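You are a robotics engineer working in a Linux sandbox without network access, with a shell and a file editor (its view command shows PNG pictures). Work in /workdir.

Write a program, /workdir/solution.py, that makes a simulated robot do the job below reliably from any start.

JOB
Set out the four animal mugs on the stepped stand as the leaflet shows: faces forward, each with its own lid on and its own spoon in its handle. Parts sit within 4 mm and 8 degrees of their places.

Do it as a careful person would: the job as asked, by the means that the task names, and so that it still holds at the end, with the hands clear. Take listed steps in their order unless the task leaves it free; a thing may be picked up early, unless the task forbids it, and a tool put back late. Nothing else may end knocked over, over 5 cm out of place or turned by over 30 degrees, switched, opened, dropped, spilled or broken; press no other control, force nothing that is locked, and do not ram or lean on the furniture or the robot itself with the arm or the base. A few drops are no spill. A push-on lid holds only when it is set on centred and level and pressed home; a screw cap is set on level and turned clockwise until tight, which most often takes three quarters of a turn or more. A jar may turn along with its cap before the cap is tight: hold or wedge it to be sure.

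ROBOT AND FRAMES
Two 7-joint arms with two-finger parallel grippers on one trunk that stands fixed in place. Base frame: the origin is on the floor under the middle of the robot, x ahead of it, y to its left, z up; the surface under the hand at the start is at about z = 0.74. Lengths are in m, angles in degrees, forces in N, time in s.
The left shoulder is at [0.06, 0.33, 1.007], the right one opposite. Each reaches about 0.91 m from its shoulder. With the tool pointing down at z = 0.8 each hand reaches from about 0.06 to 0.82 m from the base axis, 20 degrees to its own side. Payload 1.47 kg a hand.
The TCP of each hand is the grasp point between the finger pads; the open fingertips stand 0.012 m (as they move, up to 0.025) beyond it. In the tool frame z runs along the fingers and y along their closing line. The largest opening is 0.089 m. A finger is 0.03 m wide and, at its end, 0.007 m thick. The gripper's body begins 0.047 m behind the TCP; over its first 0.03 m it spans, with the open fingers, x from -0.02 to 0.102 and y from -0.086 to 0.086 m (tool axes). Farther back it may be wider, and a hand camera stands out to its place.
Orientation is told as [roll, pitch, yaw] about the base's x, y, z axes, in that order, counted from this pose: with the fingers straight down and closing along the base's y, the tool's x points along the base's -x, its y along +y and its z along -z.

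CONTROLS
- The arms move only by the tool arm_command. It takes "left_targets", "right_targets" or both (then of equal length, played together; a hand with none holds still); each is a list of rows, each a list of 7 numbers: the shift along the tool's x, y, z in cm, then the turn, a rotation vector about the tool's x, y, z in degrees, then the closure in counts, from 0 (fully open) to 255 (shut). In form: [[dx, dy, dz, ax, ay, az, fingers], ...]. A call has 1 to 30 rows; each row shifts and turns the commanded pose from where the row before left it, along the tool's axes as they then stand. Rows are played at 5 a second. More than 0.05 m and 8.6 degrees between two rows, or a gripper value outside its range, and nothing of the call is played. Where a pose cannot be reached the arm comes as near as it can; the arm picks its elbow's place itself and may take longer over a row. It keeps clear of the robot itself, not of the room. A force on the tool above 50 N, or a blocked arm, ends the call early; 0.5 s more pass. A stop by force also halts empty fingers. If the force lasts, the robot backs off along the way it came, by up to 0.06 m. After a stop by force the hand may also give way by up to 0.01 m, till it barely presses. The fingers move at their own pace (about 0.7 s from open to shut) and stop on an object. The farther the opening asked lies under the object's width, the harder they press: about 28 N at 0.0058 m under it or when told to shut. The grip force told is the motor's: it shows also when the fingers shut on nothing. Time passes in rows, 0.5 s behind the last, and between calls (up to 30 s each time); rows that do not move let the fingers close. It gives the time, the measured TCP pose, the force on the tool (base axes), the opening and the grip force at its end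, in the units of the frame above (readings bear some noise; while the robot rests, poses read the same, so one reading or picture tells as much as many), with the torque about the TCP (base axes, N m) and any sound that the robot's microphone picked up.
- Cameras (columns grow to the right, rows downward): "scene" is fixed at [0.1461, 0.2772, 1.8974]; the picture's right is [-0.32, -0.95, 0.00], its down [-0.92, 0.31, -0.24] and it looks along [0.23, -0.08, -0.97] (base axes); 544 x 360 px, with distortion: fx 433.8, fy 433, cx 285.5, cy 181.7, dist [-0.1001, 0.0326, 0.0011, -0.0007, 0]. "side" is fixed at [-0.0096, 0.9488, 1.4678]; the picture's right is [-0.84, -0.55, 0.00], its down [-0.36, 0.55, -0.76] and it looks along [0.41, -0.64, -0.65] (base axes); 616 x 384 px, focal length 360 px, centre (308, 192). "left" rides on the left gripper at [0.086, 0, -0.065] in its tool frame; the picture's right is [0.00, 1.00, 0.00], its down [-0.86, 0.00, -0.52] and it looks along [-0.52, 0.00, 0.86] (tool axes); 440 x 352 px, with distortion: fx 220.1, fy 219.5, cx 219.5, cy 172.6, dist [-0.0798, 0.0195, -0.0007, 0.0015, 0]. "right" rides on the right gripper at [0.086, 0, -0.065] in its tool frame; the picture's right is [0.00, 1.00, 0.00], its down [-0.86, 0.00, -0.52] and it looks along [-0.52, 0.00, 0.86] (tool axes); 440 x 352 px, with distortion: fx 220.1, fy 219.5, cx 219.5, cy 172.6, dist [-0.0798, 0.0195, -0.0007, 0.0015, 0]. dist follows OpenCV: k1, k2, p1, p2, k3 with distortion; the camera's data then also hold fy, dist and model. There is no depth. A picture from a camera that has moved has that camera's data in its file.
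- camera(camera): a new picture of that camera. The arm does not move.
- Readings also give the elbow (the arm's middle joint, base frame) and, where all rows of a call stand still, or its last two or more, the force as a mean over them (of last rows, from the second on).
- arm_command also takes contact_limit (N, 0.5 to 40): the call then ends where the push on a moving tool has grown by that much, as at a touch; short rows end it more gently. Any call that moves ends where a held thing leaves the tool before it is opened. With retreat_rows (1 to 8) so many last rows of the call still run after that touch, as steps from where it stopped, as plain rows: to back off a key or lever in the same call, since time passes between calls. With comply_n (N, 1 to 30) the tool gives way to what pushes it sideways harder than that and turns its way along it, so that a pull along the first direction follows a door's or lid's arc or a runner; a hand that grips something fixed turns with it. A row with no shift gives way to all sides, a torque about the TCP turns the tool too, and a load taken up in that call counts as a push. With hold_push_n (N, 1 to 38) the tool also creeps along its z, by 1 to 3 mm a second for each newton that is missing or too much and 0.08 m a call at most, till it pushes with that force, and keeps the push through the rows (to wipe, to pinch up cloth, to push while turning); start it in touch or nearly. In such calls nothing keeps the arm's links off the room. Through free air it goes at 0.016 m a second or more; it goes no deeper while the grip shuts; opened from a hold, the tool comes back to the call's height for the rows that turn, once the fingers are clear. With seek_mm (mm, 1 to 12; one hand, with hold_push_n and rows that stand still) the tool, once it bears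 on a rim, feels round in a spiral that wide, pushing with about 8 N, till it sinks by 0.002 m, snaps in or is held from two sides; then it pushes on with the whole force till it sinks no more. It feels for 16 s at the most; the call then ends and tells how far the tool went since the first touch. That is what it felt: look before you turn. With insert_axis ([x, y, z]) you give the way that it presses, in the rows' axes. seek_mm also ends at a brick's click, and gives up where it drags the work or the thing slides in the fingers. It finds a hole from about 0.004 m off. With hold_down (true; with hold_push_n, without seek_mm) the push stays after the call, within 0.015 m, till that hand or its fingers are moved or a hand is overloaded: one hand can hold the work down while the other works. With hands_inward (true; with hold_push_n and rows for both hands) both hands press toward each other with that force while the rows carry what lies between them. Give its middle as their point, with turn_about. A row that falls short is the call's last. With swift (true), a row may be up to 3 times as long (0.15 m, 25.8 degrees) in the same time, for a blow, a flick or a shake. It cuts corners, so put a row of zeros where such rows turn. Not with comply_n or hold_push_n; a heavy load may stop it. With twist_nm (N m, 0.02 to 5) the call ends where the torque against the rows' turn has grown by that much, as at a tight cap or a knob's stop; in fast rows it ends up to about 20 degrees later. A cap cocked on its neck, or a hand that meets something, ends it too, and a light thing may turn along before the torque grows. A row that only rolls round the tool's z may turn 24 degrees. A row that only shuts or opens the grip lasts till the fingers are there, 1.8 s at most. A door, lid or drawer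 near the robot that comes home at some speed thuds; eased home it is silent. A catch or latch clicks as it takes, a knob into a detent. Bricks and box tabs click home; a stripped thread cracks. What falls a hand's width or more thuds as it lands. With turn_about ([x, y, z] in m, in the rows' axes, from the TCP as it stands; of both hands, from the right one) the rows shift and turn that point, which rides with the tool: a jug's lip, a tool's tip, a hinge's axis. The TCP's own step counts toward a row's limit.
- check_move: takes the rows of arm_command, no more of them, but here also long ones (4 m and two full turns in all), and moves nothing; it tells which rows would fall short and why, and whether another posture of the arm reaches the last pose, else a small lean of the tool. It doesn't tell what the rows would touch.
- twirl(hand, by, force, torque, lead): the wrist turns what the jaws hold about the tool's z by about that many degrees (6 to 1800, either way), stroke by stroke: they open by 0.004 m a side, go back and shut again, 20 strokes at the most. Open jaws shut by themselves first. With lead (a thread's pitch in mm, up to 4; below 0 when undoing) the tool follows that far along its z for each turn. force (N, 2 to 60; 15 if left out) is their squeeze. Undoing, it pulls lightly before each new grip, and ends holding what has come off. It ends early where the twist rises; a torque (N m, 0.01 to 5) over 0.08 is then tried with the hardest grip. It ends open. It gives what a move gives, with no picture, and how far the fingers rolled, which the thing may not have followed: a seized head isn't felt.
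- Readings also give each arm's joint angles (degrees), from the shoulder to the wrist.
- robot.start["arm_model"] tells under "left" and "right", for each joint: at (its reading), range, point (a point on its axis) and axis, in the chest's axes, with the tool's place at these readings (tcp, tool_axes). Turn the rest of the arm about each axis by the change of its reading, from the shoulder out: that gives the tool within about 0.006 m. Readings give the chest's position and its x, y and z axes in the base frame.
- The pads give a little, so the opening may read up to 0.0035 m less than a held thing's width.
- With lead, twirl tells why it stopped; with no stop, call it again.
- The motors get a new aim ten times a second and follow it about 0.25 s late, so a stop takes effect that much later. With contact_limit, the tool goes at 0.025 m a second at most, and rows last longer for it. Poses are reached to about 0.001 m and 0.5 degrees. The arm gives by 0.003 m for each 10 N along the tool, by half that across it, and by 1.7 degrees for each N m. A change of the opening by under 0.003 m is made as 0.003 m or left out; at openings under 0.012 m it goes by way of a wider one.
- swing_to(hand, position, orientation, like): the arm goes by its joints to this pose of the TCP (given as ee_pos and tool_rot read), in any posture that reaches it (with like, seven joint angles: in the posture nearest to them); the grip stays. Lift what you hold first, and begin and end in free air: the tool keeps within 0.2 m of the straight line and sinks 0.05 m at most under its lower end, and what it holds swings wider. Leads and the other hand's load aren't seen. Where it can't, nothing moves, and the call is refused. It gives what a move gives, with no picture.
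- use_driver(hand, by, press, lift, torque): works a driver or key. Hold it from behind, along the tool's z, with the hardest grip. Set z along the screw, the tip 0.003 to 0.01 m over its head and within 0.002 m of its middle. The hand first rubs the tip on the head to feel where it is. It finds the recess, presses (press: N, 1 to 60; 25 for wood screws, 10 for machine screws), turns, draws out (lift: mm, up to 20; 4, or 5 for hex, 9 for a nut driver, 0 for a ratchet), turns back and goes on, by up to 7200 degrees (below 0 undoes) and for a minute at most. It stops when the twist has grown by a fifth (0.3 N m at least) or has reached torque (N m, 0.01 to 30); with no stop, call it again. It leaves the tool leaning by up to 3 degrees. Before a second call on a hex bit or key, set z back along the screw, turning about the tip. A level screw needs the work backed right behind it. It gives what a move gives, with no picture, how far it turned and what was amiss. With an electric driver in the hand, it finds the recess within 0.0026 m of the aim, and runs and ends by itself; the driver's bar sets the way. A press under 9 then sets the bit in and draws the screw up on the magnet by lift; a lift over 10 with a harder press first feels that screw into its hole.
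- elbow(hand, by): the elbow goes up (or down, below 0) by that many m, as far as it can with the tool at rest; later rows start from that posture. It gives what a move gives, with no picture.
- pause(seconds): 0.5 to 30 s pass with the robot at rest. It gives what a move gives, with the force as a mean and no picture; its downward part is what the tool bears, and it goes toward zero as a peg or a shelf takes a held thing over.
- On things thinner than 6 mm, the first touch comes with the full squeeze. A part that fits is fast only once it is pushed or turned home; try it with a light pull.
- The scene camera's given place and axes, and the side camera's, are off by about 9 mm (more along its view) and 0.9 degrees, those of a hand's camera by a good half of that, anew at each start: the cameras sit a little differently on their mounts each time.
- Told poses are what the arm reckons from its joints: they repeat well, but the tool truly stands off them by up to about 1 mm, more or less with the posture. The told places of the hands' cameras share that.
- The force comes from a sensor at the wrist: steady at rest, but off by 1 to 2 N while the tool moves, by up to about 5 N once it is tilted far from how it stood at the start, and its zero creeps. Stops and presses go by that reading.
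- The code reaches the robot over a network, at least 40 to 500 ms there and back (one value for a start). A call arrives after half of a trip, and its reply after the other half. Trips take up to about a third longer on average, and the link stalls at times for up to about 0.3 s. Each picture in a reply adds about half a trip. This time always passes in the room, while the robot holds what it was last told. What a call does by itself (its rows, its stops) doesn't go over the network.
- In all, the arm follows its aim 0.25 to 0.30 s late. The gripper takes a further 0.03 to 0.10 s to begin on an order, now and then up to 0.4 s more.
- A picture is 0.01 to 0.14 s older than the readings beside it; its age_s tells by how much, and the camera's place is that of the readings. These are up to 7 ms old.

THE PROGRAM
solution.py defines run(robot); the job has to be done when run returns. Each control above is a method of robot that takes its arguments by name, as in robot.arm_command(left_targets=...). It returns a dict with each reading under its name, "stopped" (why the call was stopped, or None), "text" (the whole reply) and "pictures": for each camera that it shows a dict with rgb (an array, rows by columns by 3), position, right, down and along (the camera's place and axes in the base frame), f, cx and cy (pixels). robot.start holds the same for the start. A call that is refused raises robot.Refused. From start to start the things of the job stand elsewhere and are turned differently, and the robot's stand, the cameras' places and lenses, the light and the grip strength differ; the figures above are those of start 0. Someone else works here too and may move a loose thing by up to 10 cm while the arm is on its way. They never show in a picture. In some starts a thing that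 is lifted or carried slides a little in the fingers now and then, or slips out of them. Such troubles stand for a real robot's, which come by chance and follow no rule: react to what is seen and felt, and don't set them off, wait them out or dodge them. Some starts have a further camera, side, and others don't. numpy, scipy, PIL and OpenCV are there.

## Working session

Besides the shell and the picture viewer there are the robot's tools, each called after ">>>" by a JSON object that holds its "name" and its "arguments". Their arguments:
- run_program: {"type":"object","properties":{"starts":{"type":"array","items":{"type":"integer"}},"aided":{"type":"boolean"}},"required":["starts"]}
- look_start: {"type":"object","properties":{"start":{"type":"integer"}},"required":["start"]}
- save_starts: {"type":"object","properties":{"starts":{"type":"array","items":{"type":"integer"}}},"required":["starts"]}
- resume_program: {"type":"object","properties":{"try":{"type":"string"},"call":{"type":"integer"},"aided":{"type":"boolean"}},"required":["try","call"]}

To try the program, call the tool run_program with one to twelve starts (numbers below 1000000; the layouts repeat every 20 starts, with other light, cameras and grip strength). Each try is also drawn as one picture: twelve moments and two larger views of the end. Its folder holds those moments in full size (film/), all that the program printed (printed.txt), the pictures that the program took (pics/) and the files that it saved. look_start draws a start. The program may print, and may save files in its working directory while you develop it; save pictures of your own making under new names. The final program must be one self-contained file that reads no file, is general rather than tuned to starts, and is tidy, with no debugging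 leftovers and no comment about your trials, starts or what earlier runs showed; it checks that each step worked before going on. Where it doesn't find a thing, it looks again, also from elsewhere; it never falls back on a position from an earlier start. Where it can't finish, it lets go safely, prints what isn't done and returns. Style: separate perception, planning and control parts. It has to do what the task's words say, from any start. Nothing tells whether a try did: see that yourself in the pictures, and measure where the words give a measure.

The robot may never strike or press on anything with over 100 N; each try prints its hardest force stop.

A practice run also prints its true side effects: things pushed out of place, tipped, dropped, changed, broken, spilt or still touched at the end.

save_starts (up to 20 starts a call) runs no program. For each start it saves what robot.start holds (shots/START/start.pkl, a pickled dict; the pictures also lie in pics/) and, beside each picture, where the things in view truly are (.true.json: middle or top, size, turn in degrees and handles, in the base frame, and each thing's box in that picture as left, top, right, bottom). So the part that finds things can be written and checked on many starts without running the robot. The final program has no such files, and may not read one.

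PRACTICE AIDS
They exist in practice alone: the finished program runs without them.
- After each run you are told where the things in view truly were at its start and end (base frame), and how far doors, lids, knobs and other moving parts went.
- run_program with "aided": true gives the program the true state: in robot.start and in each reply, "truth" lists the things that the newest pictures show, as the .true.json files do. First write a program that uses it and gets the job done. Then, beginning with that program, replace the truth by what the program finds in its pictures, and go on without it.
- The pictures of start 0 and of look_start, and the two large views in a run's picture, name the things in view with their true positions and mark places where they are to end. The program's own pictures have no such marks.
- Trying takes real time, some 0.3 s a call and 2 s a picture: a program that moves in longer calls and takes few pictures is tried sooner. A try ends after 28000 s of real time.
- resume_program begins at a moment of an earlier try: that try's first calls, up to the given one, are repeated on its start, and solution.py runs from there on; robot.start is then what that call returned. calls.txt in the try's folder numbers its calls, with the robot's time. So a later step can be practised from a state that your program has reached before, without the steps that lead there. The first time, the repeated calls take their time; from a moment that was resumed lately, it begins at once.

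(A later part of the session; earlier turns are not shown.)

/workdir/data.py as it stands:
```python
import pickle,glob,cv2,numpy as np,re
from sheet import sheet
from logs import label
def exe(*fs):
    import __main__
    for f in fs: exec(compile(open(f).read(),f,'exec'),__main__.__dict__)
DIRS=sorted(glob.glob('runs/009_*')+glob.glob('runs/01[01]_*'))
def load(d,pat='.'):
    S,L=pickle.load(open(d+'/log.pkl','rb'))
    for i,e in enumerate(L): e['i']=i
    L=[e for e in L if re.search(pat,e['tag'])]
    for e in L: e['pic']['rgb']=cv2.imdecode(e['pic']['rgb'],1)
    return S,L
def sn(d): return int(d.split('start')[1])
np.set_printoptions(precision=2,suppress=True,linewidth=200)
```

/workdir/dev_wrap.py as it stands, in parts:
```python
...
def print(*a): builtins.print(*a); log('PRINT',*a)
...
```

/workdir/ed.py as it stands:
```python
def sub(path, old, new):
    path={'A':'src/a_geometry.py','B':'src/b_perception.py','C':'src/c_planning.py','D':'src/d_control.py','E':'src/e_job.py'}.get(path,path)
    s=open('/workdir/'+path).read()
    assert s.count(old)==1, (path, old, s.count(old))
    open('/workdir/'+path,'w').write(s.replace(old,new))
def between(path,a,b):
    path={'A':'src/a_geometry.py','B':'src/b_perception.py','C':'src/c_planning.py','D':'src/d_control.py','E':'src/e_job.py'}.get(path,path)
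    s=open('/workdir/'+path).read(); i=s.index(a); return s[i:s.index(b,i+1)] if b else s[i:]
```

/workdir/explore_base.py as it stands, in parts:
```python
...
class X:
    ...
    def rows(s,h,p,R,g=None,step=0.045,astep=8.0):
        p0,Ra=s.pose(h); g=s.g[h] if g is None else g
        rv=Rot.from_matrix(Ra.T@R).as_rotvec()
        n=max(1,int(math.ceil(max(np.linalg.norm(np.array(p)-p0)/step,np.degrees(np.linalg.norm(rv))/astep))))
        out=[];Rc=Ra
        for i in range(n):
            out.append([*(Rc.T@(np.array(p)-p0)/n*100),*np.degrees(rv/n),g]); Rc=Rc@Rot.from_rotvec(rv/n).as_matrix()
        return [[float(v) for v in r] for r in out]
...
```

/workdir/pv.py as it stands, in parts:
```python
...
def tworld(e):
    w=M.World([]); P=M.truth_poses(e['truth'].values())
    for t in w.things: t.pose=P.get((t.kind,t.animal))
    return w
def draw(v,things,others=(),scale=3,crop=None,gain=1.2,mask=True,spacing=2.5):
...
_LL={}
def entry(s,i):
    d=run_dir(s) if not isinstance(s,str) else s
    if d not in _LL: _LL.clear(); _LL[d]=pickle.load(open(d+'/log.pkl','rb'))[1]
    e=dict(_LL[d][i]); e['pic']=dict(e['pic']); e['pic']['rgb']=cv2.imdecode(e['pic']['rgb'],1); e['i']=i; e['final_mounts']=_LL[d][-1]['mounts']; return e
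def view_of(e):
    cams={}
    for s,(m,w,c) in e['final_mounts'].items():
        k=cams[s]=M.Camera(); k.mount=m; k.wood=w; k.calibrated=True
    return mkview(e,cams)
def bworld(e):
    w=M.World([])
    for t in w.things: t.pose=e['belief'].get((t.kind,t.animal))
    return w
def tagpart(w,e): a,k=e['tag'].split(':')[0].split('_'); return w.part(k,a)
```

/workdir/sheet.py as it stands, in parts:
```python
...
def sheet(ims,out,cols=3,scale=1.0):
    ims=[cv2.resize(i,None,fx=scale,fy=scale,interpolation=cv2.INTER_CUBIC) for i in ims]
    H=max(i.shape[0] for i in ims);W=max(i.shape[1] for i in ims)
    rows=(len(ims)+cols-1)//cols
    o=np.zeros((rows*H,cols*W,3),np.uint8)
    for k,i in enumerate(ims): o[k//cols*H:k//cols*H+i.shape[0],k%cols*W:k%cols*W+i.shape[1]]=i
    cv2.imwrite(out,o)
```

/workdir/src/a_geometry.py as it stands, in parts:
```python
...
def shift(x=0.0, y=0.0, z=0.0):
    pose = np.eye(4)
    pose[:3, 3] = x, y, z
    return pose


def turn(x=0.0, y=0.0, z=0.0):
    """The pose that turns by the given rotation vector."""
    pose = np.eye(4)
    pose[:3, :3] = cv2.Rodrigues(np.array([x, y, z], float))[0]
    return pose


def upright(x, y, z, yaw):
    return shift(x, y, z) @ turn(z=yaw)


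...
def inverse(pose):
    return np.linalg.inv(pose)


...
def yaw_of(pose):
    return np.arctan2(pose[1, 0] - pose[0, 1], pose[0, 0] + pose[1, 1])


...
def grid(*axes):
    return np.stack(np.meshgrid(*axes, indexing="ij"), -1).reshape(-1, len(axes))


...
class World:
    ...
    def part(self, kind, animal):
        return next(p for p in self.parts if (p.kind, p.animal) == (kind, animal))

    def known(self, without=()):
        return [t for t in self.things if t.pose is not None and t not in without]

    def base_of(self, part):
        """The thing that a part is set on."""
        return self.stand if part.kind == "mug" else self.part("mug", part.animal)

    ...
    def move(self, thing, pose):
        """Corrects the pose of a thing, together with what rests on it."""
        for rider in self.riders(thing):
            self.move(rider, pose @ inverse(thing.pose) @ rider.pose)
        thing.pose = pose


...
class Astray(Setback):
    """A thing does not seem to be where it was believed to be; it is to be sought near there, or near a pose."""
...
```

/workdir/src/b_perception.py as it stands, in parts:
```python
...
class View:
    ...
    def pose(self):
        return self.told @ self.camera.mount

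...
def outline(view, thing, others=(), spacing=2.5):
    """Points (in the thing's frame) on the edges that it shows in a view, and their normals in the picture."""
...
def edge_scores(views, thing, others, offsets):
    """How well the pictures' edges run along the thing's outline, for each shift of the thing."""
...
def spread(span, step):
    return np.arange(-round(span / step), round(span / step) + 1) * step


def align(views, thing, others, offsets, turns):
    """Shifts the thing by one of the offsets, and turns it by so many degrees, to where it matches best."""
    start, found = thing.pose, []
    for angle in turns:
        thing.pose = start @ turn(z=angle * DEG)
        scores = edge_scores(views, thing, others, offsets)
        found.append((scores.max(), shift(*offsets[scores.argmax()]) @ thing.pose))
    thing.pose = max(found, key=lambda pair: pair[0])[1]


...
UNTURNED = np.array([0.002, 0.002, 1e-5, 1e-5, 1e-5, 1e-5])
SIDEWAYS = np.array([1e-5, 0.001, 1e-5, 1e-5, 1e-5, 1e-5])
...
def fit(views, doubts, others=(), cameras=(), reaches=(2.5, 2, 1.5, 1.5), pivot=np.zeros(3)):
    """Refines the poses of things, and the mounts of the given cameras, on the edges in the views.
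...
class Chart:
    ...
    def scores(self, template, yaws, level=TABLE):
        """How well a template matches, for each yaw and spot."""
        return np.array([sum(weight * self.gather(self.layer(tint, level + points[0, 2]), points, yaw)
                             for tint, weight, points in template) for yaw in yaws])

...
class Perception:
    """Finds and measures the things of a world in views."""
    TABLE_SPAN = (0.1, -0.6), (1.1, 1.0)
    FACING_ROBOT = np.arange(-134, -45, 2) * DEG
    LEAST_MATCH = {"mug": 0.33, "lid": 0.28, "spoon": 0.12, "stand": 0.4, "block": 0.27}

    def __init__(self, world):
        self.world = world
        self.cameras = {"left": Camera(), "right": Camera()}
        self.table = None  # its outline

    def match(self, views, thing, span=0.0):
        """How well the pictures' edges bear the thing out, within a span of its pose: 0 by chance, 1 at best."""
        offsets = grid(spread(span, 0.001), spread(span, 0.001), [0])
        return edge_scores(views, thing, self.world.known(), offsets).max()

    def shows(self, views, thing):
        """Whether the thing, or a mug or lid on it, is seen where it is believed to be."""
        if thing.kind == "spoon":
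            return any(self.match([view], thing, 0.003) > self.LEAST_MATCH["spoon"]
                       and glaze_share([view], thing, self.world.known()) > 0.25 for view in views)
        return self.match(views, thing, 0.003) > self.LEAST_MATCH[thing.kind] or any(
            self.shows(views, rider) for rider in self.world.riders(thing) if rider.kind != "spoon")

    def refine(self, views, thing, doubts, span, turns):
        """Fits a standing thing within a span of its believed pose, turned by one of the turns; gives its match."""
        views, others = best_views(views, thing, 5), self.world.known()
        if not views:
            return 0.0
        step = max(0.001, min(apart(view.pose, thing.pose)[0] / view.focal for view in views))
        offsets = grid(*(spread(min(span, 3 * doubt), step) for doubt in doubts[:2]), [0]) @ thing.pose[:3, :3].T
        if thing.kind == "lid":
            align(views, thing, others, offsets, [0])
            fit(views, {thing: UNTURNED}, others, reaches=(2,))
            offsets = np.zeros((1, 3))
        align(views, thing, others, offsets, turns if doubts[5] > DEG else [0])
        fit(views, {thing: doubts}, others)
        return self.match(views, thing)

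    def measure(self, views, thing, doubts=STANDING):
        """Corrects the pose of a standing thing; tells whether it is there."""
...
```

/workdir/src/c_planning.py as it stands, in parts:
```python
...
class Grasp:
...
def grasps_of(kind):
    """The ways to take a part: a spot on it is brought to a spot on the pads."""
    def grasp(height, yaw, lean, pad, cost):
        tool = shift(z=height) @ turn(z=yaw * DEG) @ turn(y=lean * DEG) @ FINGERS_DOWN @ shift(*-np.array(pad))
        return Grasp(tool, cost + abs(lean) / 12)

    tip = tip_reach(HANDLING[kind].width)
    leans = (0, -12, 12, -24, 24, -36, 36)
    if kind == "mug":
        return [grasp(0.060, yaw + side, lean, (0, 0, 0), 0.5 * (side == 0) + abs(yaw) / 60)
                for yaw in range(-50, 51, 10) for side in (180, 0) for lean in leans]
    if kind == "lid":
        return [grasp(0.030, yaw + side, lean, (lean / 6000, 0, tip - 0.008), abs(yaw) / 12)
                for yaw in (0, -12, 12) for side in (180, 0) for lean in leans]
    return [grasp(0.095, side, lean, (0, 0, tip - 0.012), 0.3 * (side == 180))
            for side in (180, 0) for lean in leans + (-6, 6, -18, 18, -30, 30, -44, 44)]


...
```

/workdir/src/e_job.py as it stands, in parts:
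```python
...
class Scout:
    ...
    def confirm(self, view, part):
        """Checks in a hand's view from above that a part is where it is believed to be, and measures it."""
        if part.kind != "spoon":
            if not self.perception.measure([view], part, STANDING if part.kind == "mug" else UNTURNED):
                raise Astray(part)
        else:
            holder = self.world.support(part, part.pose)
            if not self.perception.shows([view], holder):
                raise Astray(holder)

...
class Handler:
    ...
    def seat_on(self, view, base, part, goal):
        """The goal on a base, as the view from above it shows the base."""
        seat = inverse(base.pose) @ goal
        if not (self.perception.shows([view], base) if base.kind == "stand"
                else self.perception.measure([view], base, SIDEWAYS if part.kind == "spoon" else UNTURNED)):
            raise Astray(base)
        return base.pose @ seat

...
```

View /workdir/runs/014_start213/film.png

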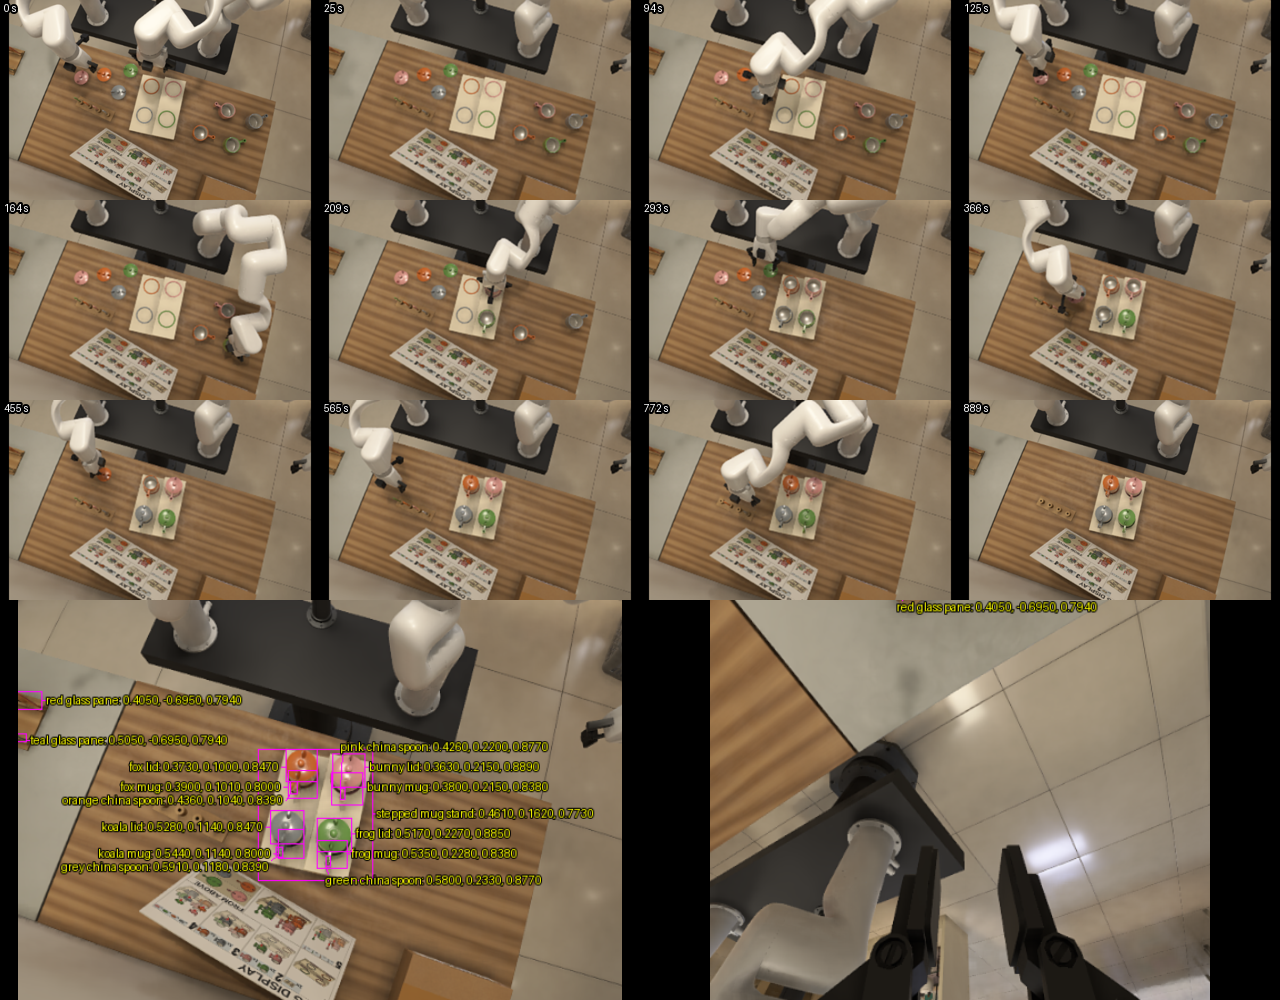

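```bash
cd /workdir && sed -n '/frog spoon right/,/bunny spoon right/p' runs/014_start213/dev.txt | cut -c1-200 | head -70; tail -12 pv.py; cat > t_x.py <<'EOF'
from pv import *
ims=[]
for i in (69,70,74,80,88,81):
    e=entry(213,i); v=view_of(e); w=bworld(e)
    ims.append(draw(v,[],w.known(),scale=1))
    ims.append(draw(v,w.known(),w.known(),scale=1))
sheet(ims,4)
EOF
OMP_NUM_THREADS=1 python t_x.py
```

```text
frog spoon right grasp[  0.  36. 180.] cost4.1 t 493.9
  n287 p67 shows block ok m0.31 err[ 0.1  0.5 -0.   0.3]
  n290 p68 shows block ok m0.38 err[ 0.1  0.5 -0.   0.3]
  n297 p69 held frog spoon m0.01 d[ 0.  0.  0. -0. -0.  0.] togoal[ 0.2  0.3 78.1  0.2 -0.1 -0.2] err[ 1.2  1.1  0.1 -0.2]
  n297 p69 measure frog mug FAIL m0.12 d[ 0.  0. -0.] err[-0.2  1.   0.   0. ]
  n303 p70 held frog spoon m-0.03 d[-0.  0.  0. -0.  0.  0.] togoal[ -60.6 -454.4    3.9    1.2   -1.5 -101.6] err[ 0.6  0.8 -0.1 -0.6]
  n303 p70 measure block FAIL m0.25 d[-0.  0. -0.] err[ 0.1  0.5 -0.   0.3]
  STOP 304 frog_spoon:move/put_back stopped in row 21 (right hand): the force on the tool changed by as much as was asked; the commanded pose now lies on the row's line, as far along as the tool got
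  SETBACK move n308 p70: the frog spoon is not where it was
  n315 p72 shows frog spoon ok m0.42 g0.60 err[-1.5 -1.3  1.  -0.7] TILT3
  n315 p72 find_missing(2) still missing: []
  n315 p72 FIND_AGAIN frog spoon d[ 0.  0.  0. -0. -0.  0.] err[-1.5 -1.3  1.  -0.7] TILT3
  n318 p73 measure block ok m0.37 d[-0.7 -0.9 -0.4] err[ 0.4 -0.3 -0.  -0.1]
  n318 p73 shows frog spoon ok m0.54 g0.76 err[-2.2 -2.8  1.  -1.1] TILT3
frog spoon right grasp[  0.  36. 180.] cost4.1 t 566.1
  n323 p74 shows block FAIL m0.26 err[ 0.4 -0.3 -0.  -0.1]
  SETBACK move n323 p74: the block is not where it was
  n330 p76 measure block ok m0.30 d[-0.5  1.  -0. ] err[-0.1  0.7 -0.  -0.1]
  n330 p76 find_missing(2) still missing: []
  n330 p76 FIND_AGAIN block d[-0.5  1.  -0.   0.   0.  -0. ] err[-0.1  0.7 -0.  -0.1]
  n333 p77 measure block ok m0.39 d[ 0.4 -1.   0.1] err[ 0.2 -0.2 -0.  -0. ]
  n333 p77 shows frog spoon ok m0.53 g0.77 err[-2.3 -2.7  1.  -1. ] TILT3
frog spoon right grasp[  0.  36. 180.] cost4.1 t 604.5
  n338 p78 shows block ok m0.28 err[ 0.2 -0.2 -0.  -0. ]
  n341 p79 shows block ok m0.33 err[ 0.2 -0.2 -0.  -0. ]
  n348 p80 held frog spoon m-0.07 d[-0.  0.  0.  0.  0.  0.] togoal[-0.6  0.1 78.2 -0.   0.2 -0.2] err[-1.3  1.2  1.2 -0.2] TILT3
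  n348 p80 measure frog mug FAIL m0.13 d[ 0.  0. -0.] err[-0.2  1.   0.   0. ]
  n354 p81 held frog spoon m-0.05 d[ 0. -0.  0. -0. -0. -0.] togoal[ -61.6 -453.2    4.2    1.2   -1.5 -102.1] err[-1.6  1.5  1.2 -0.1] TILT3
  n354 p81 measure block ok m0.30 d[-0.  -0.3 -0. ] err[ 0.1  0.5 -0.   1. ]
  n358 p82 held frog spoon m-0.01 d[ 0.  0. -0. -0. -0. -0.] togoal[ -62.1 -451.8  -73.7    1.2   -1.5 -102.1] err[-1.9  0.8  0.3 -0.1] TILT3
  SETBACK move n361 p82: the frog mug is not where it was
  n371 p84 shows frog mug ok m0.51 g0.83 err[-0.2  1.   0.   0. ]
  n371 p84 find_missing(2) still missing: []
  n371 p84 FIND_AGAIN frog mug d[ 0.  0.  0. -0.  0. -0.] err[-0.2  1.   0.   0. ]
  n374 p85 measure block ok m0.42 d[-2.3 -1.5 -0.8] err[-1.2 -0.9 -0.   0.2]
  n374 p85 shows frog spoon ok m0.52 g0.75 err[-3.1 -1.3  1.  -0.8] TILT3
frog spoon left grasp[  0.  18. 180.] cost3.0 t 676.1
  n378 p86 shows block ok m0.40 err[-1.2 -0.9 -0.   0.2]
  n381 p87 shows block ok m0.40 err[-1.2 -0.9 -0.   0.2]
  n389 p88 held frog spoon m0.26 d[ 0.  -0.9 -0.4 -0.4  0.   0. ] togoal[-0.4 -1.3 77.7 -0.4  0.2 -0.2] err[-3.1  0.4 -0.3 -0.1] TILT3
  n389 p88 measure frog mug ok m0.37 d[0.  0.2 0. ] err[-0.2  1.2  0.   0. ]
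  n393 p89 held frog spoon m0.05 d[-0.  0.  0. -0.  0. -0.] togoal[ 2.3  0.9 -1.7 -0.1 -0.6  0.2] err[-2.3  0.6  0.3  0.2]
  n400 p90 shows frog mug ok m0.38 g0.82 err[-1.1  2.   0.  -2. ]
  n400 p90 shows frog spoon ok m0.44 g0.92 err[-0.  -0.7  0.   0. ]
  n400 p90 placed frog spoon togoal[-0.  0.  0. -0.]
  n403 p91 measure block ok m0.43 d[-0.1 -0.6 -0.2] err[-1.4 -0.5 -0.  -0. ]
  n403 p91 shows bunny spoon ok m0.33 g0.93 err[-1.1 -2.5 -0.  -0. ]
bunny spoon left grasp[  0.   0. 180.] cost0.9 t 724.9
  n407 p92 shows block ok m0.52 err[-1.4 -0.5 -0.  -0. ]
  n410 p93 shows block ok m0.50 err[-1.4 -0.5 -0.  -0. ]
  n418 p94 held bunny spoon m0.39 d[ 0.  -0.7 -1.7 -0.3 -0.  -0. ] togoal[-0.3 -1.2 76.  -0.5  0.1 -0. ] err[-1.3  0.6 -2.   0.3]
  n418 p94 measure bunny mug ok m0.53 d[-0.   0.3  0. ] err[0.6 1.  0.  0.3]
  n422 p95 held bunny spoon m-0.01 d[ 0.  0.  0. -0.  0.  0.] togoal[ 0.9  0.6 -2.4  0.2 -0.  -0. ] err[-1.3  1.  -1.4  0.3]
  n429 p96 shows bunny mug ok m0.44 g0.81 err[-0.4  1.1  0.   0.3]
  n429 p96 shows bunny spoon ok m0.20 g0.91 err[-0.2  0.5  0.   1.3]
  n429 p96 placed bunny spoon togoal[0. 0. 0. 0.]
  n432 p97 measure block ok m0.46 d[-0.4 -0.7  0.5] err[-0.9 -0.1 -0.   0.5]
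  n432 p97 shows koala spoon ok m0.48 g0.84 err[-1.1 -2.6 -0.   0.5]
koala spoon left grasp[ 0. -6.  0.] cost1.3 t 773.5
  n436 p98 shows block ok m0.41 err[-0.9 -0.1 -0.   0.5]
  n439 p99 shows block ok m0.43 err[-0.9 -0.1 -0.   0.5]
  n446 p100 held koala spoon m0.44 d[ 0.  -1.1  3.5 -0.5 -0.   0. ] togoal[ 0.3 -0.7 81.9 -0.3 -0.1 -0. ] err[-1.   0.6  2.9  0.2]
  n446 p100 measure koala mug ok m0.51 d[-0. -0. -0.] err[0.5 0.5 0.  0.2]
  n450 p101 held koala spoon m0.17 d[-0.   0.8 -0.   0.3  0.   0. ] togoal[ 0.3  0.3  2.7  0.1  0.2 -0. ] err[-0.8  0.2  3.7  0.2]
  n457 p102 shows koala mug ok m0.39 g0.64 err[0.5 0.5 0.  0.2]
  n457 p102 shows koala spoon ok m0.41 g0.67 err[-0.2  0.8  0.  -0.8]
  n457 p102 placed koala spoon togoal[ 0.  0.  0. -0.]
  n460 p103 measure block ok m0.52 d[ 0.1 -0.6  0.1] err[-0.8 -0.7 -0.  -0.4]
  n460 p103 shows fox spoon ok m0.57 g0.84 err[-1.1 -1.7 -0.  -0.4]
fox spoon left grasp[  0. -12.   0.] cost1.6 t 825.6
    if d not in _LL: _LL.clear(); _LL[d]=pickle.load(open(d+'/log.pkl','rb'))[1]
    e=dict(_LL[d][i]); e['pic']=dict(e['pic']); e['pic']['rgb']=cv2.imdecode(e['pic']['rgb'],1); e['i']=i; e['final_mounts']=_LL[d][-1]['mounts']; return e
def view_of(e):
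    cams={}
    for s,(m,w,c) in e['final_mounts'].items():
        k=cams[s]=M.Camera(); k.mount=m; k.wood=w; k.calibrated=True
    return mkview(e,cams)
def bworld(e):
    w=M.World([])
    for t in w.things: t.pose=e['belief'].get((t.kind,t.animal))
    return w
def tagpart(w,e): a,k=e['tag'].split(':')[0].split('_'); return w.part(k,a)Traceback (most recent call last):
  File "/workdir/t_x.py", line 7, in <module>
    sheet(ims,4)
    ~~~~~^^^^^^^
  File "/workdir/sheet.py", line 8, in sheet
    cv2.imwrite(out,o)
    ~~~~~~~~~~~^^^^^^^
cv2.error: OpenCV(4.12.0) :-1: error: (-5:Bad argument) in function 'imwrite'
> Overload resolution failed:
>  - Expected 'filename' to be a str or path-like object
>  - Expected 'filename' to be a str or path-like object
```

```bash
cd /workdir && cat sheet.py data.py; grep -n "sheet" pv.py
```

```text
import cv2,numpy as np
def sheet(ims,out,cols=3,scale=1.0):
    ims=[cv2.resize(i,None,fx=scale,fy=scale,interpolation=cv2.INTER_CUBIC) for i in ims]
    H=max(i.shape[0] for i in ims);W=max(i.shape[1] for i in ims)
    rows=(len(ims)+cols-1)//cols
    o=np.zeros((rows*H,cols*W,3),np.uint8)
    for k,i in enumerate(ims): o[k//cols*H:k//cols*H+i.shape[0],k%cols*W:k%cols*W+i.shape[1]]=i
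    cv2.imwrite(out,o)
import pickle,glob,cv2,numpy as np,re
from sheet import sheet
from logs import label
def exe(*fs):
    import __main__
    for f in fs: exec(compile(open(f).read(),f,'exec'),__main__.__dict__)
DIRS=sorted(glob.glob('runs/009_*')+glob.glob('runs/01[01]_*'))
def load(d,pat='.'):
    S,L=pickle.load(open(d+'/log.pkl','rb'))
    for i,e in enumerate(L): e['i']=i
    L=[e for e in L if re.search(pat,e['tag'])]
    for e in L: e['pic']['rgb']=cv2.imdecode(e['pic']['rgb'],1)
    return S,L
def sn(d): return int(d.split('start')[1])
np.set_printoptions(precision=2,suppress=True,linewidth=200)
```

```bash
cd /workdir && sed -i "s/^sheet(ims,4)/sheet(ims,'v\/a.png',4)/" t_x.py && OMP_NUM_THREADS=1 python t_x.py
```

```text
(no output)
```

View /workdir/v/a.png

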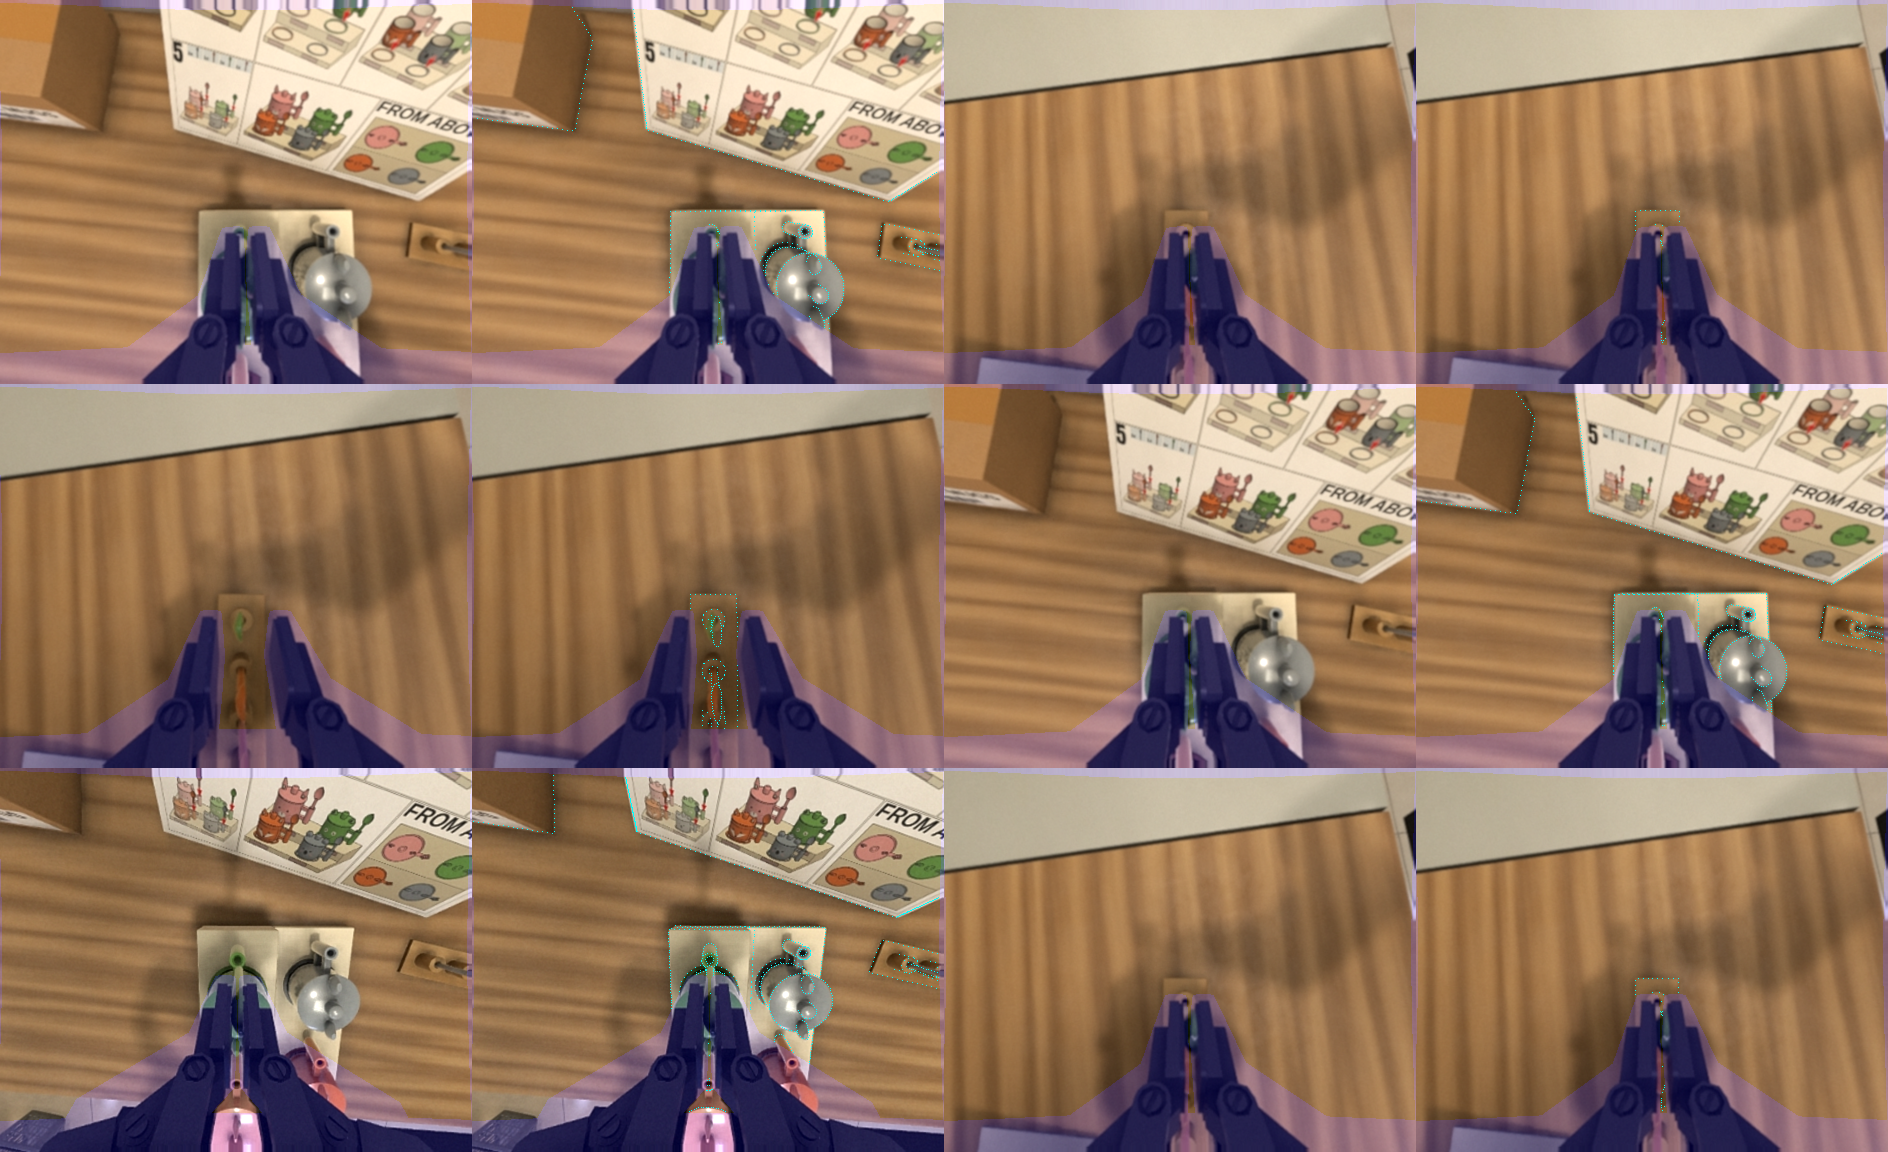

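```bash
cd /workdir && grep -A12 'n182 p44' runs/014_start214/dev.txt | cut -c1-170 | head -16; cat > t_x.py <<'EOF'
from pv import *
ims=[]
for i in (44,45):
    e=entry(214,i); v=view_of(e); w=bworld(e); tw=tworld(e); l=tw.part('lid','frog')
    ims.append(draw(v,[],w.known(),scale=3,crop=(l.pose[:3,3]+.02*M.UP,90)))
    ims.append(draw(v,[l],w.known(),scale=3,crop=(l.pose[:3,3]+.02*M.UP,90)))
sheet(ims,'v/a.png',4)
EOF
OMP_NUM_THREADS=1 python t_x.py
cat > t_vis.py <<'EOF'
from pv import *
# visible outline counts and matches in hover / confirm views, for true and displaced poses
rng=np.random.default_rng(0); rows={}
for d in sorted(sum([glob.glob('runs/'+p+'*') for p in sys.argv[1:]],[])):
    entry(d,0); L=_LL[d] if d in _LL else None
    import pv; L=pv._LL[d]; prev=None
    for i,e0 in enumerate(L):
        tag=e0['tag']
        kind='hover' if tag.endswith('set_down/watch') and prev!=tag else 'reach' if tag.endswith('reach_for') else None
        prev=tag
        if not kind or 'put_back' in tag: continue
        e=entry(d,i); w=bworld(e); part=tagpart(w,e)
        if kind=='reach' and part.kind!='spoon': continue
        t=w.base_of(part) if kind=='hover' else w.block
        v=view_of(e); P=M.Perception(w)
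        n=len(M.outline(v,t,w.known())[0]); m=P.match([v],t,0.003)
        riders=[r for r in w.riders(t) if P.shows([v],r)]
        sh=P.shows([v],t)
        # the picture as if the thing were believed elsewhere
        keep=t.pose; a=rng.uniform(0,6.28); r=rng.uniform(.02,.09); w.move(t,M.shift(r*np.cos(a),r*np.sin(a))@keep)
        n2=len(M.outline(v,t,w.known())[0]); m2=P.match([v],t,0.003); rid2=[r for r in w.riders(t) if P.shows([v],r)]
        rows.setdefault((kind,part.kind),[]).append((n,m,len(riders),sh,n2,m2,len(rid2),sn(d),i))
for k,r in rows.items():
    r=np.array(r,float); print(k,len(r),'count pct',np.percentile(r[:,0],[0,2,10,50]),'match pct',np.percentile(r[:,1],[0,2,10,50]),'no riders',(r[:,2]==0).sum(),'false match pct',np.percentile(r[:,5],[50,90,98,100]),'false riders',(r[:,6]>0).sum())
    print(r[np.argsort(r[:,1])[:5]][:,[0,1,2,3,7,8]])
EOF
sed -i 's/; L=_LL\[d\] if d in _LL else None//' t_vis.py; OMP_NUM_THREADS=1 OPENBLAS_NUM_THREADS=1 python t_vis.py 014 013
```

```text
  n182 p44 measure frog lid ok m0.34 d[ 0.   0.6 15.4] err[-0.2 -0.7  0.  16.4]
  n185 p45 measure frog lid ok m0.41 d[  0.2  -0.4 -11.8] err[ 0.1 -1.   0.   4.6]
  n185 p45 placed frog lid togoal[-0.2  0.5  0.   3.8]
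  n192 p46 measure bunny lid ok m0.71 d[-0.4 -1.2  0.6] err[ -0.7  -1.6   0.  179.9]
  n192 p46 marks bunny lid [0.0, 0.04]
  n200 p47 measure bunny lid ok m0.61 d[ 0.3 -1.2 -0.4] err[ -1.   -0.5   0.  179.5]
  n200 p47 marks bunny lid [1.97, 1.85]
bunny lid left grasp[  0.   0. 180.] cost0.8 t 347.6
  n204 p48 measure bunny lid ok m0.59 d[ 0.4 -0.8  0. ] err[-0.6 -1.3  0.  -0.5]
  n207 p49 measure bunny lid ok m0.63 d[-0.2  0.   0. ] err[-0.8 -1.2  0.  -0.5]
  n214 p50 held bunny lid m0.65 d[ 0.8 -0.8  0.2  0.1 -0.   1. ] togoal[ 0.6 -0.5 45.6  0.2 -0.   1.1] err[ 0.8 -1.1  0.6 -0. ]
  n214 p50 measure bunny mug ok m0.57 d[-0.1  0.1  0. ] err[ 0.5 -0.7  0.  -0.2]
  n218 p51 held bunny lid m0.55 d[-0.2  0.4  0.   0.  -0.3 -0.1] togoal[ 0.4 -0.1  0.5 -0.1 -0.4 -0.1] err[ 0.4 -0.6  0.5 -0.3]
('hover', 'mug') 81 count pct [199.  273.2 319.  420. ] match pct [0.39 0.54 0.65 0.75] no riders 35 false match pct [0.04 0.17 0.29 0.46] false riders 8
[[603.     0.39   2.     1.   211.    35.  ]
 [523.     0.53   2.     1.   214.    35.  ]
 [589.     0.55   2.     1.   206.    39.  ]
 [578.     0.6    1.     1.   215.    25.  ]
 [420.     0.6    2.     1.   217.    35.  ]]
('hover', 'lid') 80 count pct [161.   165.58 174.9  251.  ] match pct [0.5  0.51 0.53 0.59] no riders 80 false match pct [0.04 0.16 0.29 0.39] false riders 0
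[[168.     0.5    0.     1.   204.    49.  ]
 [251.     0.51   0.     1.   222.    53.  ]
 [262.     0.51   0.     1.   219.    49.  ]
 [254.     0.51   0.     1.   223.    50.  ]
 [166.     0.51   0.     1.   210.    49.  ]]
('reach', 'spoon') 167 count pct [ 89. 102. 141. 179.] match pct [0.26 0.32 0.38 0.49] no riders 2 false match pct [0.06 0.14 0.28 0.44] false riders 30
[[102.     0.26   2.     0.   213.    74.  ]
 [102.     0.28   2.     1.   213.    78.  ]
 [101.     0.31   2.     1.   213.    67.  ]
 [142.     0.32   1.     1.   205.    84.  ]
 [ 89.     0.33   1.     1.   213.    79.  ]]
('hover', 'spoon') 83 count pct [ 5.   11.56 56.2  59.  ] match pct [0.15 0.19 0.34 0.47] no riders 5 false match pct [0.04 0.11 0.17 0.21] false riders 1
[[  9.     0.15   0.     0.   213.    69.  ]
 [  5.     0.15   1.     1.   210.    89.  ]
 [ 13.     0.22   0.     0.   213.    80.  ]
 [ 51.     0.3    1.     1.   210.    75.  ]
 [ 61.     0.31   1.     1.   219.    69.  ]]
```

View /workdir/v/a.png

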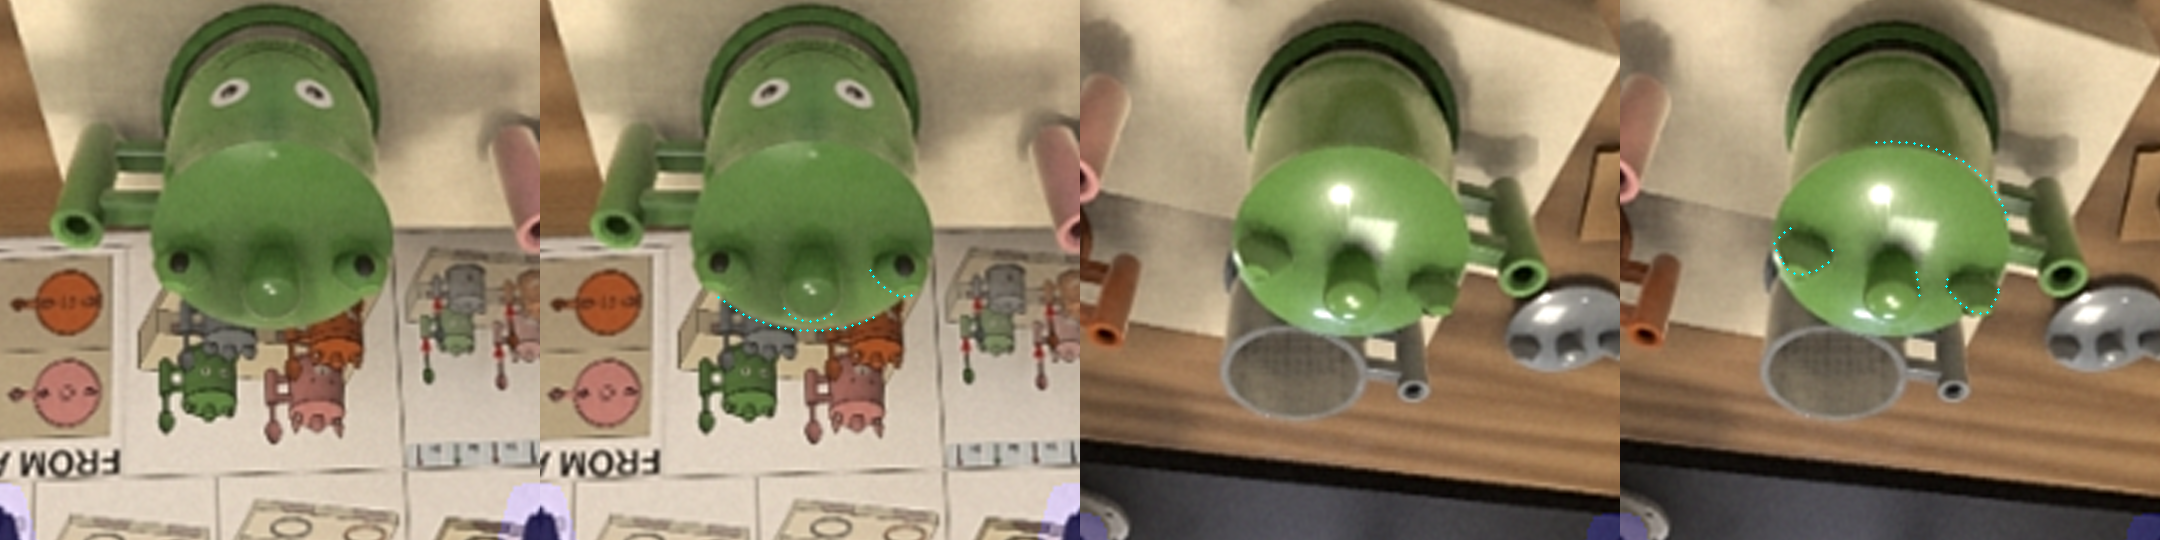

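```bash
cd /workdir && cat > t_lv.py <<'EOF'
from pv import *
import pv
rows=[]
for d in sorted(sum([glob.glob('runs/'+p+'*') for p in sys.argv[1:]],[])):
    entry(d,0); L=pv._LL[d]
    for i,e0 in enumerate(L):
        tag=e0['tag']
        if not re.search(r'_lid:move/verify$',tag): continue
        e=entry(d,i); w=bworld(e); part=tagpart(w,e); tw=tworld(e); T=tw.part('lid',part.animal).pose
        v=view_of(e); P=M.Perception(w); o=w.known()
        part.pose=M.upright(*part.pose[:3,3],M.yaw_of(T))
        M.align([v],part,o,M.grid(M.spread(.004,.001),M.spread(.004,.001),[0]),[0]); M.fit([v],{part:M.UNTURNED},o,reaches=(2,))
        s=part.pose; sc=[]
        for a in range(-15,16,3):
            part.pose=s@M.turn(z=a*M.DEG); sc.append(M.edge_scores([v],part,o,np.zeros((1,3)))[0])
        part.pose=s; M.fit([v],{part:M.STANDING},o); y=np.degrees(M.yaw_of(M.inverse(T)@part.pose))
        rows.append((part.animal,sn(d),i,np.array(sc),y))
for a in M.ANIMALS:
    r=[x for x in rows if x[0]==a]; S=np.array([x[3]-x[3][5] for x in r])
    print(a,len(r),'mean',S.mean(0).round(3),'\n  max',S.max(0).round(3),'\n  local fit err',np.sort([x[4] for x in r]).round(1))
EOF
OMP_NUM_THREADS=1 OPENBLAS_NUM_THREADS=1 python t_lv.py 014 013
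```

```text
frog 21 mean [-0.05 -0.05 -0.04 -0.03 -0.01  0.   -0.01 -0.02 -0.04 -0.05 -0.06] 
  max [-0.01 -0.02 -0.01  0.01  0.02  0.    0.02  0.01 -0.01 -0.   -0.  ] 
  local fit err [-1.4 -1.2 -1.1 -1.  -1.  -0.8 -0.8 -0.6 -0.6 -0.6 -0.4 -0.4 -0.2 -0.2  0.3  0.4  0.4  0.5  0.7  1.4  3.1]
bunny 23 mean [-0.1  -0.09 -0.07 -0.04 -0.01  0.   -0.02 -0.04 -0.06 -0.08 -0.1 ] 
  max [-0.04 -0.03 -0.01  0.02  0.    0.    0.    0.   -0.01 -0.01 -0.03] 
  local fit err [-1.  -0.8 -0.7 -0.6 -0.6 -0.5 -0.5 -0.3 -0.3 -0.2 -0.2 -0.1 -0.1 -0.1  0.1  0.2  0.2  0.2  0.2  0.4  0.6  0.6  0.6]
koala 20 mean [-0.12 -0.11 -0.09 -0.06 -0.02  0.   -0.03 -0.07 -0.08 -0.1  -0.12] 
  max [-0.1  -0.07 -0.05 -0.03 -0.    0.   -0.01 -0.03 -0.04 -0.06 -0.09] 
  local fit err [-0.7 -0.5 -0.4 -0.3 -0.2 -0.2 -0.1 -0.1 -0.1 -0.   0.1  0.2  0.2  0.2  0.3  0.3  0.3  0.4  0.6  0.6]
fox 20 mean [-0.1  -0.09 -0.07 -0.04 -0.01  0.   -0.01 -0.04 -0.06 -0.07 -0.09] 
  max [-0.04 -0.03 -0.01  0.    0.01  0.    0.01 -0.01 -0.02 -0.02 -0.03] 
  local fit err [-2.2 -2.  -0.8 -0.8 -0.6 -0.4 -0.3 -0.3 -0.2 -0.1  0.   0.   0.1  0.1  0.3  0.4  0.4  0.6  0.8  1.3]
```

```bash
cd /workdir && cp -r src old/src_v2 && python - <<'EOF'
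from ed import *
sub('B','''def align(views, thing, others, offsets, turns):
    """Shifts the thing by one of the offsets, and turns it by so many degrees, to where it matches best."""
''','''def align(views, thing, others, offsets, turns):
    """Shifts the thing by one of the offsets, and turns it by so many degrees, to where it matches best.

    Where the turns lie around the believed one, a wider turn has to match a little better.
    """
    toll = 0.002 if min(turns) < 0 else 0
''')
sub('B','found.append((scores.max(), shift(','found.append((scores.max() - toll * abs(angle), shift(')
sub('B','"stand": 0.4, "block": 0.27}','"stand": 0.4, "block": 0.21}')
sub('B','''    def refine(self, views''','''    def belies(self, view, thing):
        """Whether a view shows enough of a thing's place to tell that it is not there."""
        return len(outline(view, thing, self.world.known())[0]) > 40 and not self.shows([view], thing)

    def refine(self, views''')
sub('E','''        if not (self.perception.shows([view], base) if base.kind == "stand"
                else self.perception.measure([view], base, SIDEWAYS if part.kind == "spoon" else UNTURNED)):
            raise Astray(base)
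''','''        if base.kind != "stand":
            self.perception.measure([view], base, SIDEWAYS if part.kind == "spoon" else UNTURNED)
        if self.perception.belies(view, base):
            raise Astray(base)
''')
sub('E','''            if not self.perception.shows([view], holder):
''','''            if self.perception.belies(view, holder):
''')
sub('C','''    return [grasp(0.095, side, lean, (0, 0, tip - 0.012), 0.3 * (side == 180))
''','''    hiding = 20  # from this lean on, the fingers hide the hole from the camera
    return [grasp(0.095, side, lean, (0, 0, tip - 0.012), 0.3 * (side == 180) + 1.5 * (lean > hiding))
''')
EOF
grep -n "SETBACK move.*not where" runs/0{09,10,11,12,13}*/dev.txt | head -30; grep -l "slip\|left the tool\|leaves" runs/*/calls.txt runs/*/dev.txt runs/*/printed.txt | head
```

```text
runs/013_start202/dev.txt:107:  SETBACK move n343 p77: the bunny mug is not where it was
runs/013_start202/dev.txt:143:  SETBACK move n416 p94: the bunny mug is not where it was
runs/013_start203/dev.txt:24:  SETBACK move n112 p28: the koala mug is not where it was
runs/013_start203/dev.txt:112:  SETBACK move n344 p80: the bunny mug is not where it was
runs/013_start203/dev.txt:149:  SETBACK move n420 p97: the bunny mug is not where it was
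runs/013_start203/dev.txt:154:  SETBACK move n429 p100: the bunny mug is not where it was
runs/013_start203/dev.txt:159:  SETBACK move n438 p103: the bunny mug is not where it was
runs/013_start203/dev.txt:164:  SETBACK move n447 p106: the bunny mug is not where it was
runs/013_start203/dev.txt:169:  SETBACK move n456 p109: the bunny mug is not where it was
runs/013_start203/dev.txt:174:  SETBACK move n465 p112: the bunny mug is not where it was
runs/013_start203/dev.txt:191:  SETBACK move n486 p119: the bunny mug is not where it was
runs/013_start203/dev.txt:196:  SETBACK move n495 p122: the bunny mug is not where it was
runs/013_start205/dev.txt:26:  SETBACK move n122 p29: the koala mug is not where it was
runs/013_start206/dev.txt:26:  SETBACK move n117 p29: the koala mug is not where it was
runs/013_start207/dev.txt:17:  SETBACK move n97 p24: the bunny mug is not where it was
runs/013_start210/dev.txt:105:  SETBACK move n335 p77: the frog mug is not where it was
runs/013_start210/dev.txt:129:  SETBACK move n405 p91: the frog mug is not where it was
runs/013_start210/dev.txt:164:  SETBACK move n486 p108: the frog mug is not where it was
runs/013_start211/dev.txt:37:  SETBACK move n158 p37: the stand is not where it was
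runs/013_start211/dev.txt:92:  SETBACK move n298 p69: the fox lid is not where it was
runs/011_start113/dev.txt
runs/013_start205/dev.txt
runs/013_start211/dev.txtgrep: runs/009*/dev.txt: No such file or directory
```

```bash
cd /workdir && grep -h -B3 -A8 "slip\|left the tool\|leaves" runs/013_start205/dev.txt runs/013_start211/dev.txt | cut -c1-260; grep -h "slip\|left the tool\|leaves" runs/011_start113/dev.txt | cut -c1-300
```

```text
koala mug left grasp[   0.    0. -140.] cost0.8 t 189.6
  n112 p28 measure koala mug ok m0.64 d[ 0.3 -0.3  0.1] err[-0.1 -0.2 -0.   0.3]
  n115 p29 measure koala mug ok m0.57 d[-0.2  0.6  0. ] err[-0.3  0.3 -0.   0.3]
  STOP 117 koala_mug:move/lift stopped in row 5 (left hand): the held thing left the tool; the commanded pose is now the measured one
  SETBACK move n122 p29: the koala mug is not where it was
  n128 p31 find_missing(2) still missing: []
  n128 p31 FIND_AGAIN koala mug d[ -4.7  -4.5 -40.6  -0.   -0.3   0.8] err[ 0.8 -0.2  0.   0. ]
koala mug left grasp[   0.    0. -140.] cost0.8 t 220.9
  n131 p32 measure koala mug ok m0.65 d[-0.3 -0.  -0.3] err[ 0.5 -0.2 -0.  -0.3]
  n134 p33 measure koala mug ok m0.55 d[-0.   0.6  0. ] err[ 0.5  0.4 -0.  -0.2]
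  n140 p34 held koala mug m0.54 d[ 0.  -0.7 -0.6 -0.   0.2 -0.4] togoal[-0.1 -1.3 29.7 -0.2  0.3 -0.2] err[-0.1 -0.6 -0.3  0.1]
  n140 p34 shows stand ok m0.63 err[-0.2 -0.1  0.   0.3]
--
fox lid left grasp[  0.   0. 180.] cost0.0 t 418.7
  n288 p68 measure fox lid ok m0.60 d[ 0.1 -0.9 -0.5] err[-0.9  0.5  0.  -0.1]
  n291 p69 measure fox lid ok m0.66 d[-0.2  0.1 -0.4] err[-1.1  0.5  0.  -0.5]
  STOP 293 fox_lid:move/lift stopped in row 5 (left hand): the held thing left the tool; the commanded pose is now the measured one
  SETBACK move n298 p69: the fox lid is not where it was
  n307 p71 find_missing(2) still missing: []
  n307 p71 FIND_AGAIN fox lid d[  -0.7   -0.7  -29.8   -0.2    0.3 -179.8] err[  -0.     0.3   -0.  -179.3]
  n310 p72 measure fox lid ok m0.68 d[-0.4  0.3 -0.8] err[  0.4   0.    0.  179.9]
  n310 p72 marks fox lid [0.15, None]
  n314 p73 measure fox lid ok m0.61 d[ 1.2 -0.8  0.8] err[  -0.8    0.9    0.  -179.3]
  n314 p73 marks fox lid [0.1, 1.66]
fox lid left grasp[  0.   0. 180.] cost0.0 t 458.1
STOP 66 frog_mug_at stopped in row 5 (left hand): the held thing left the tool; the commanded pose is now the measured one
SETBACK the left hand was stopped: stopped in row 5 (left hand): the held thing left the tool; the commanded pose is now the measured one
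```

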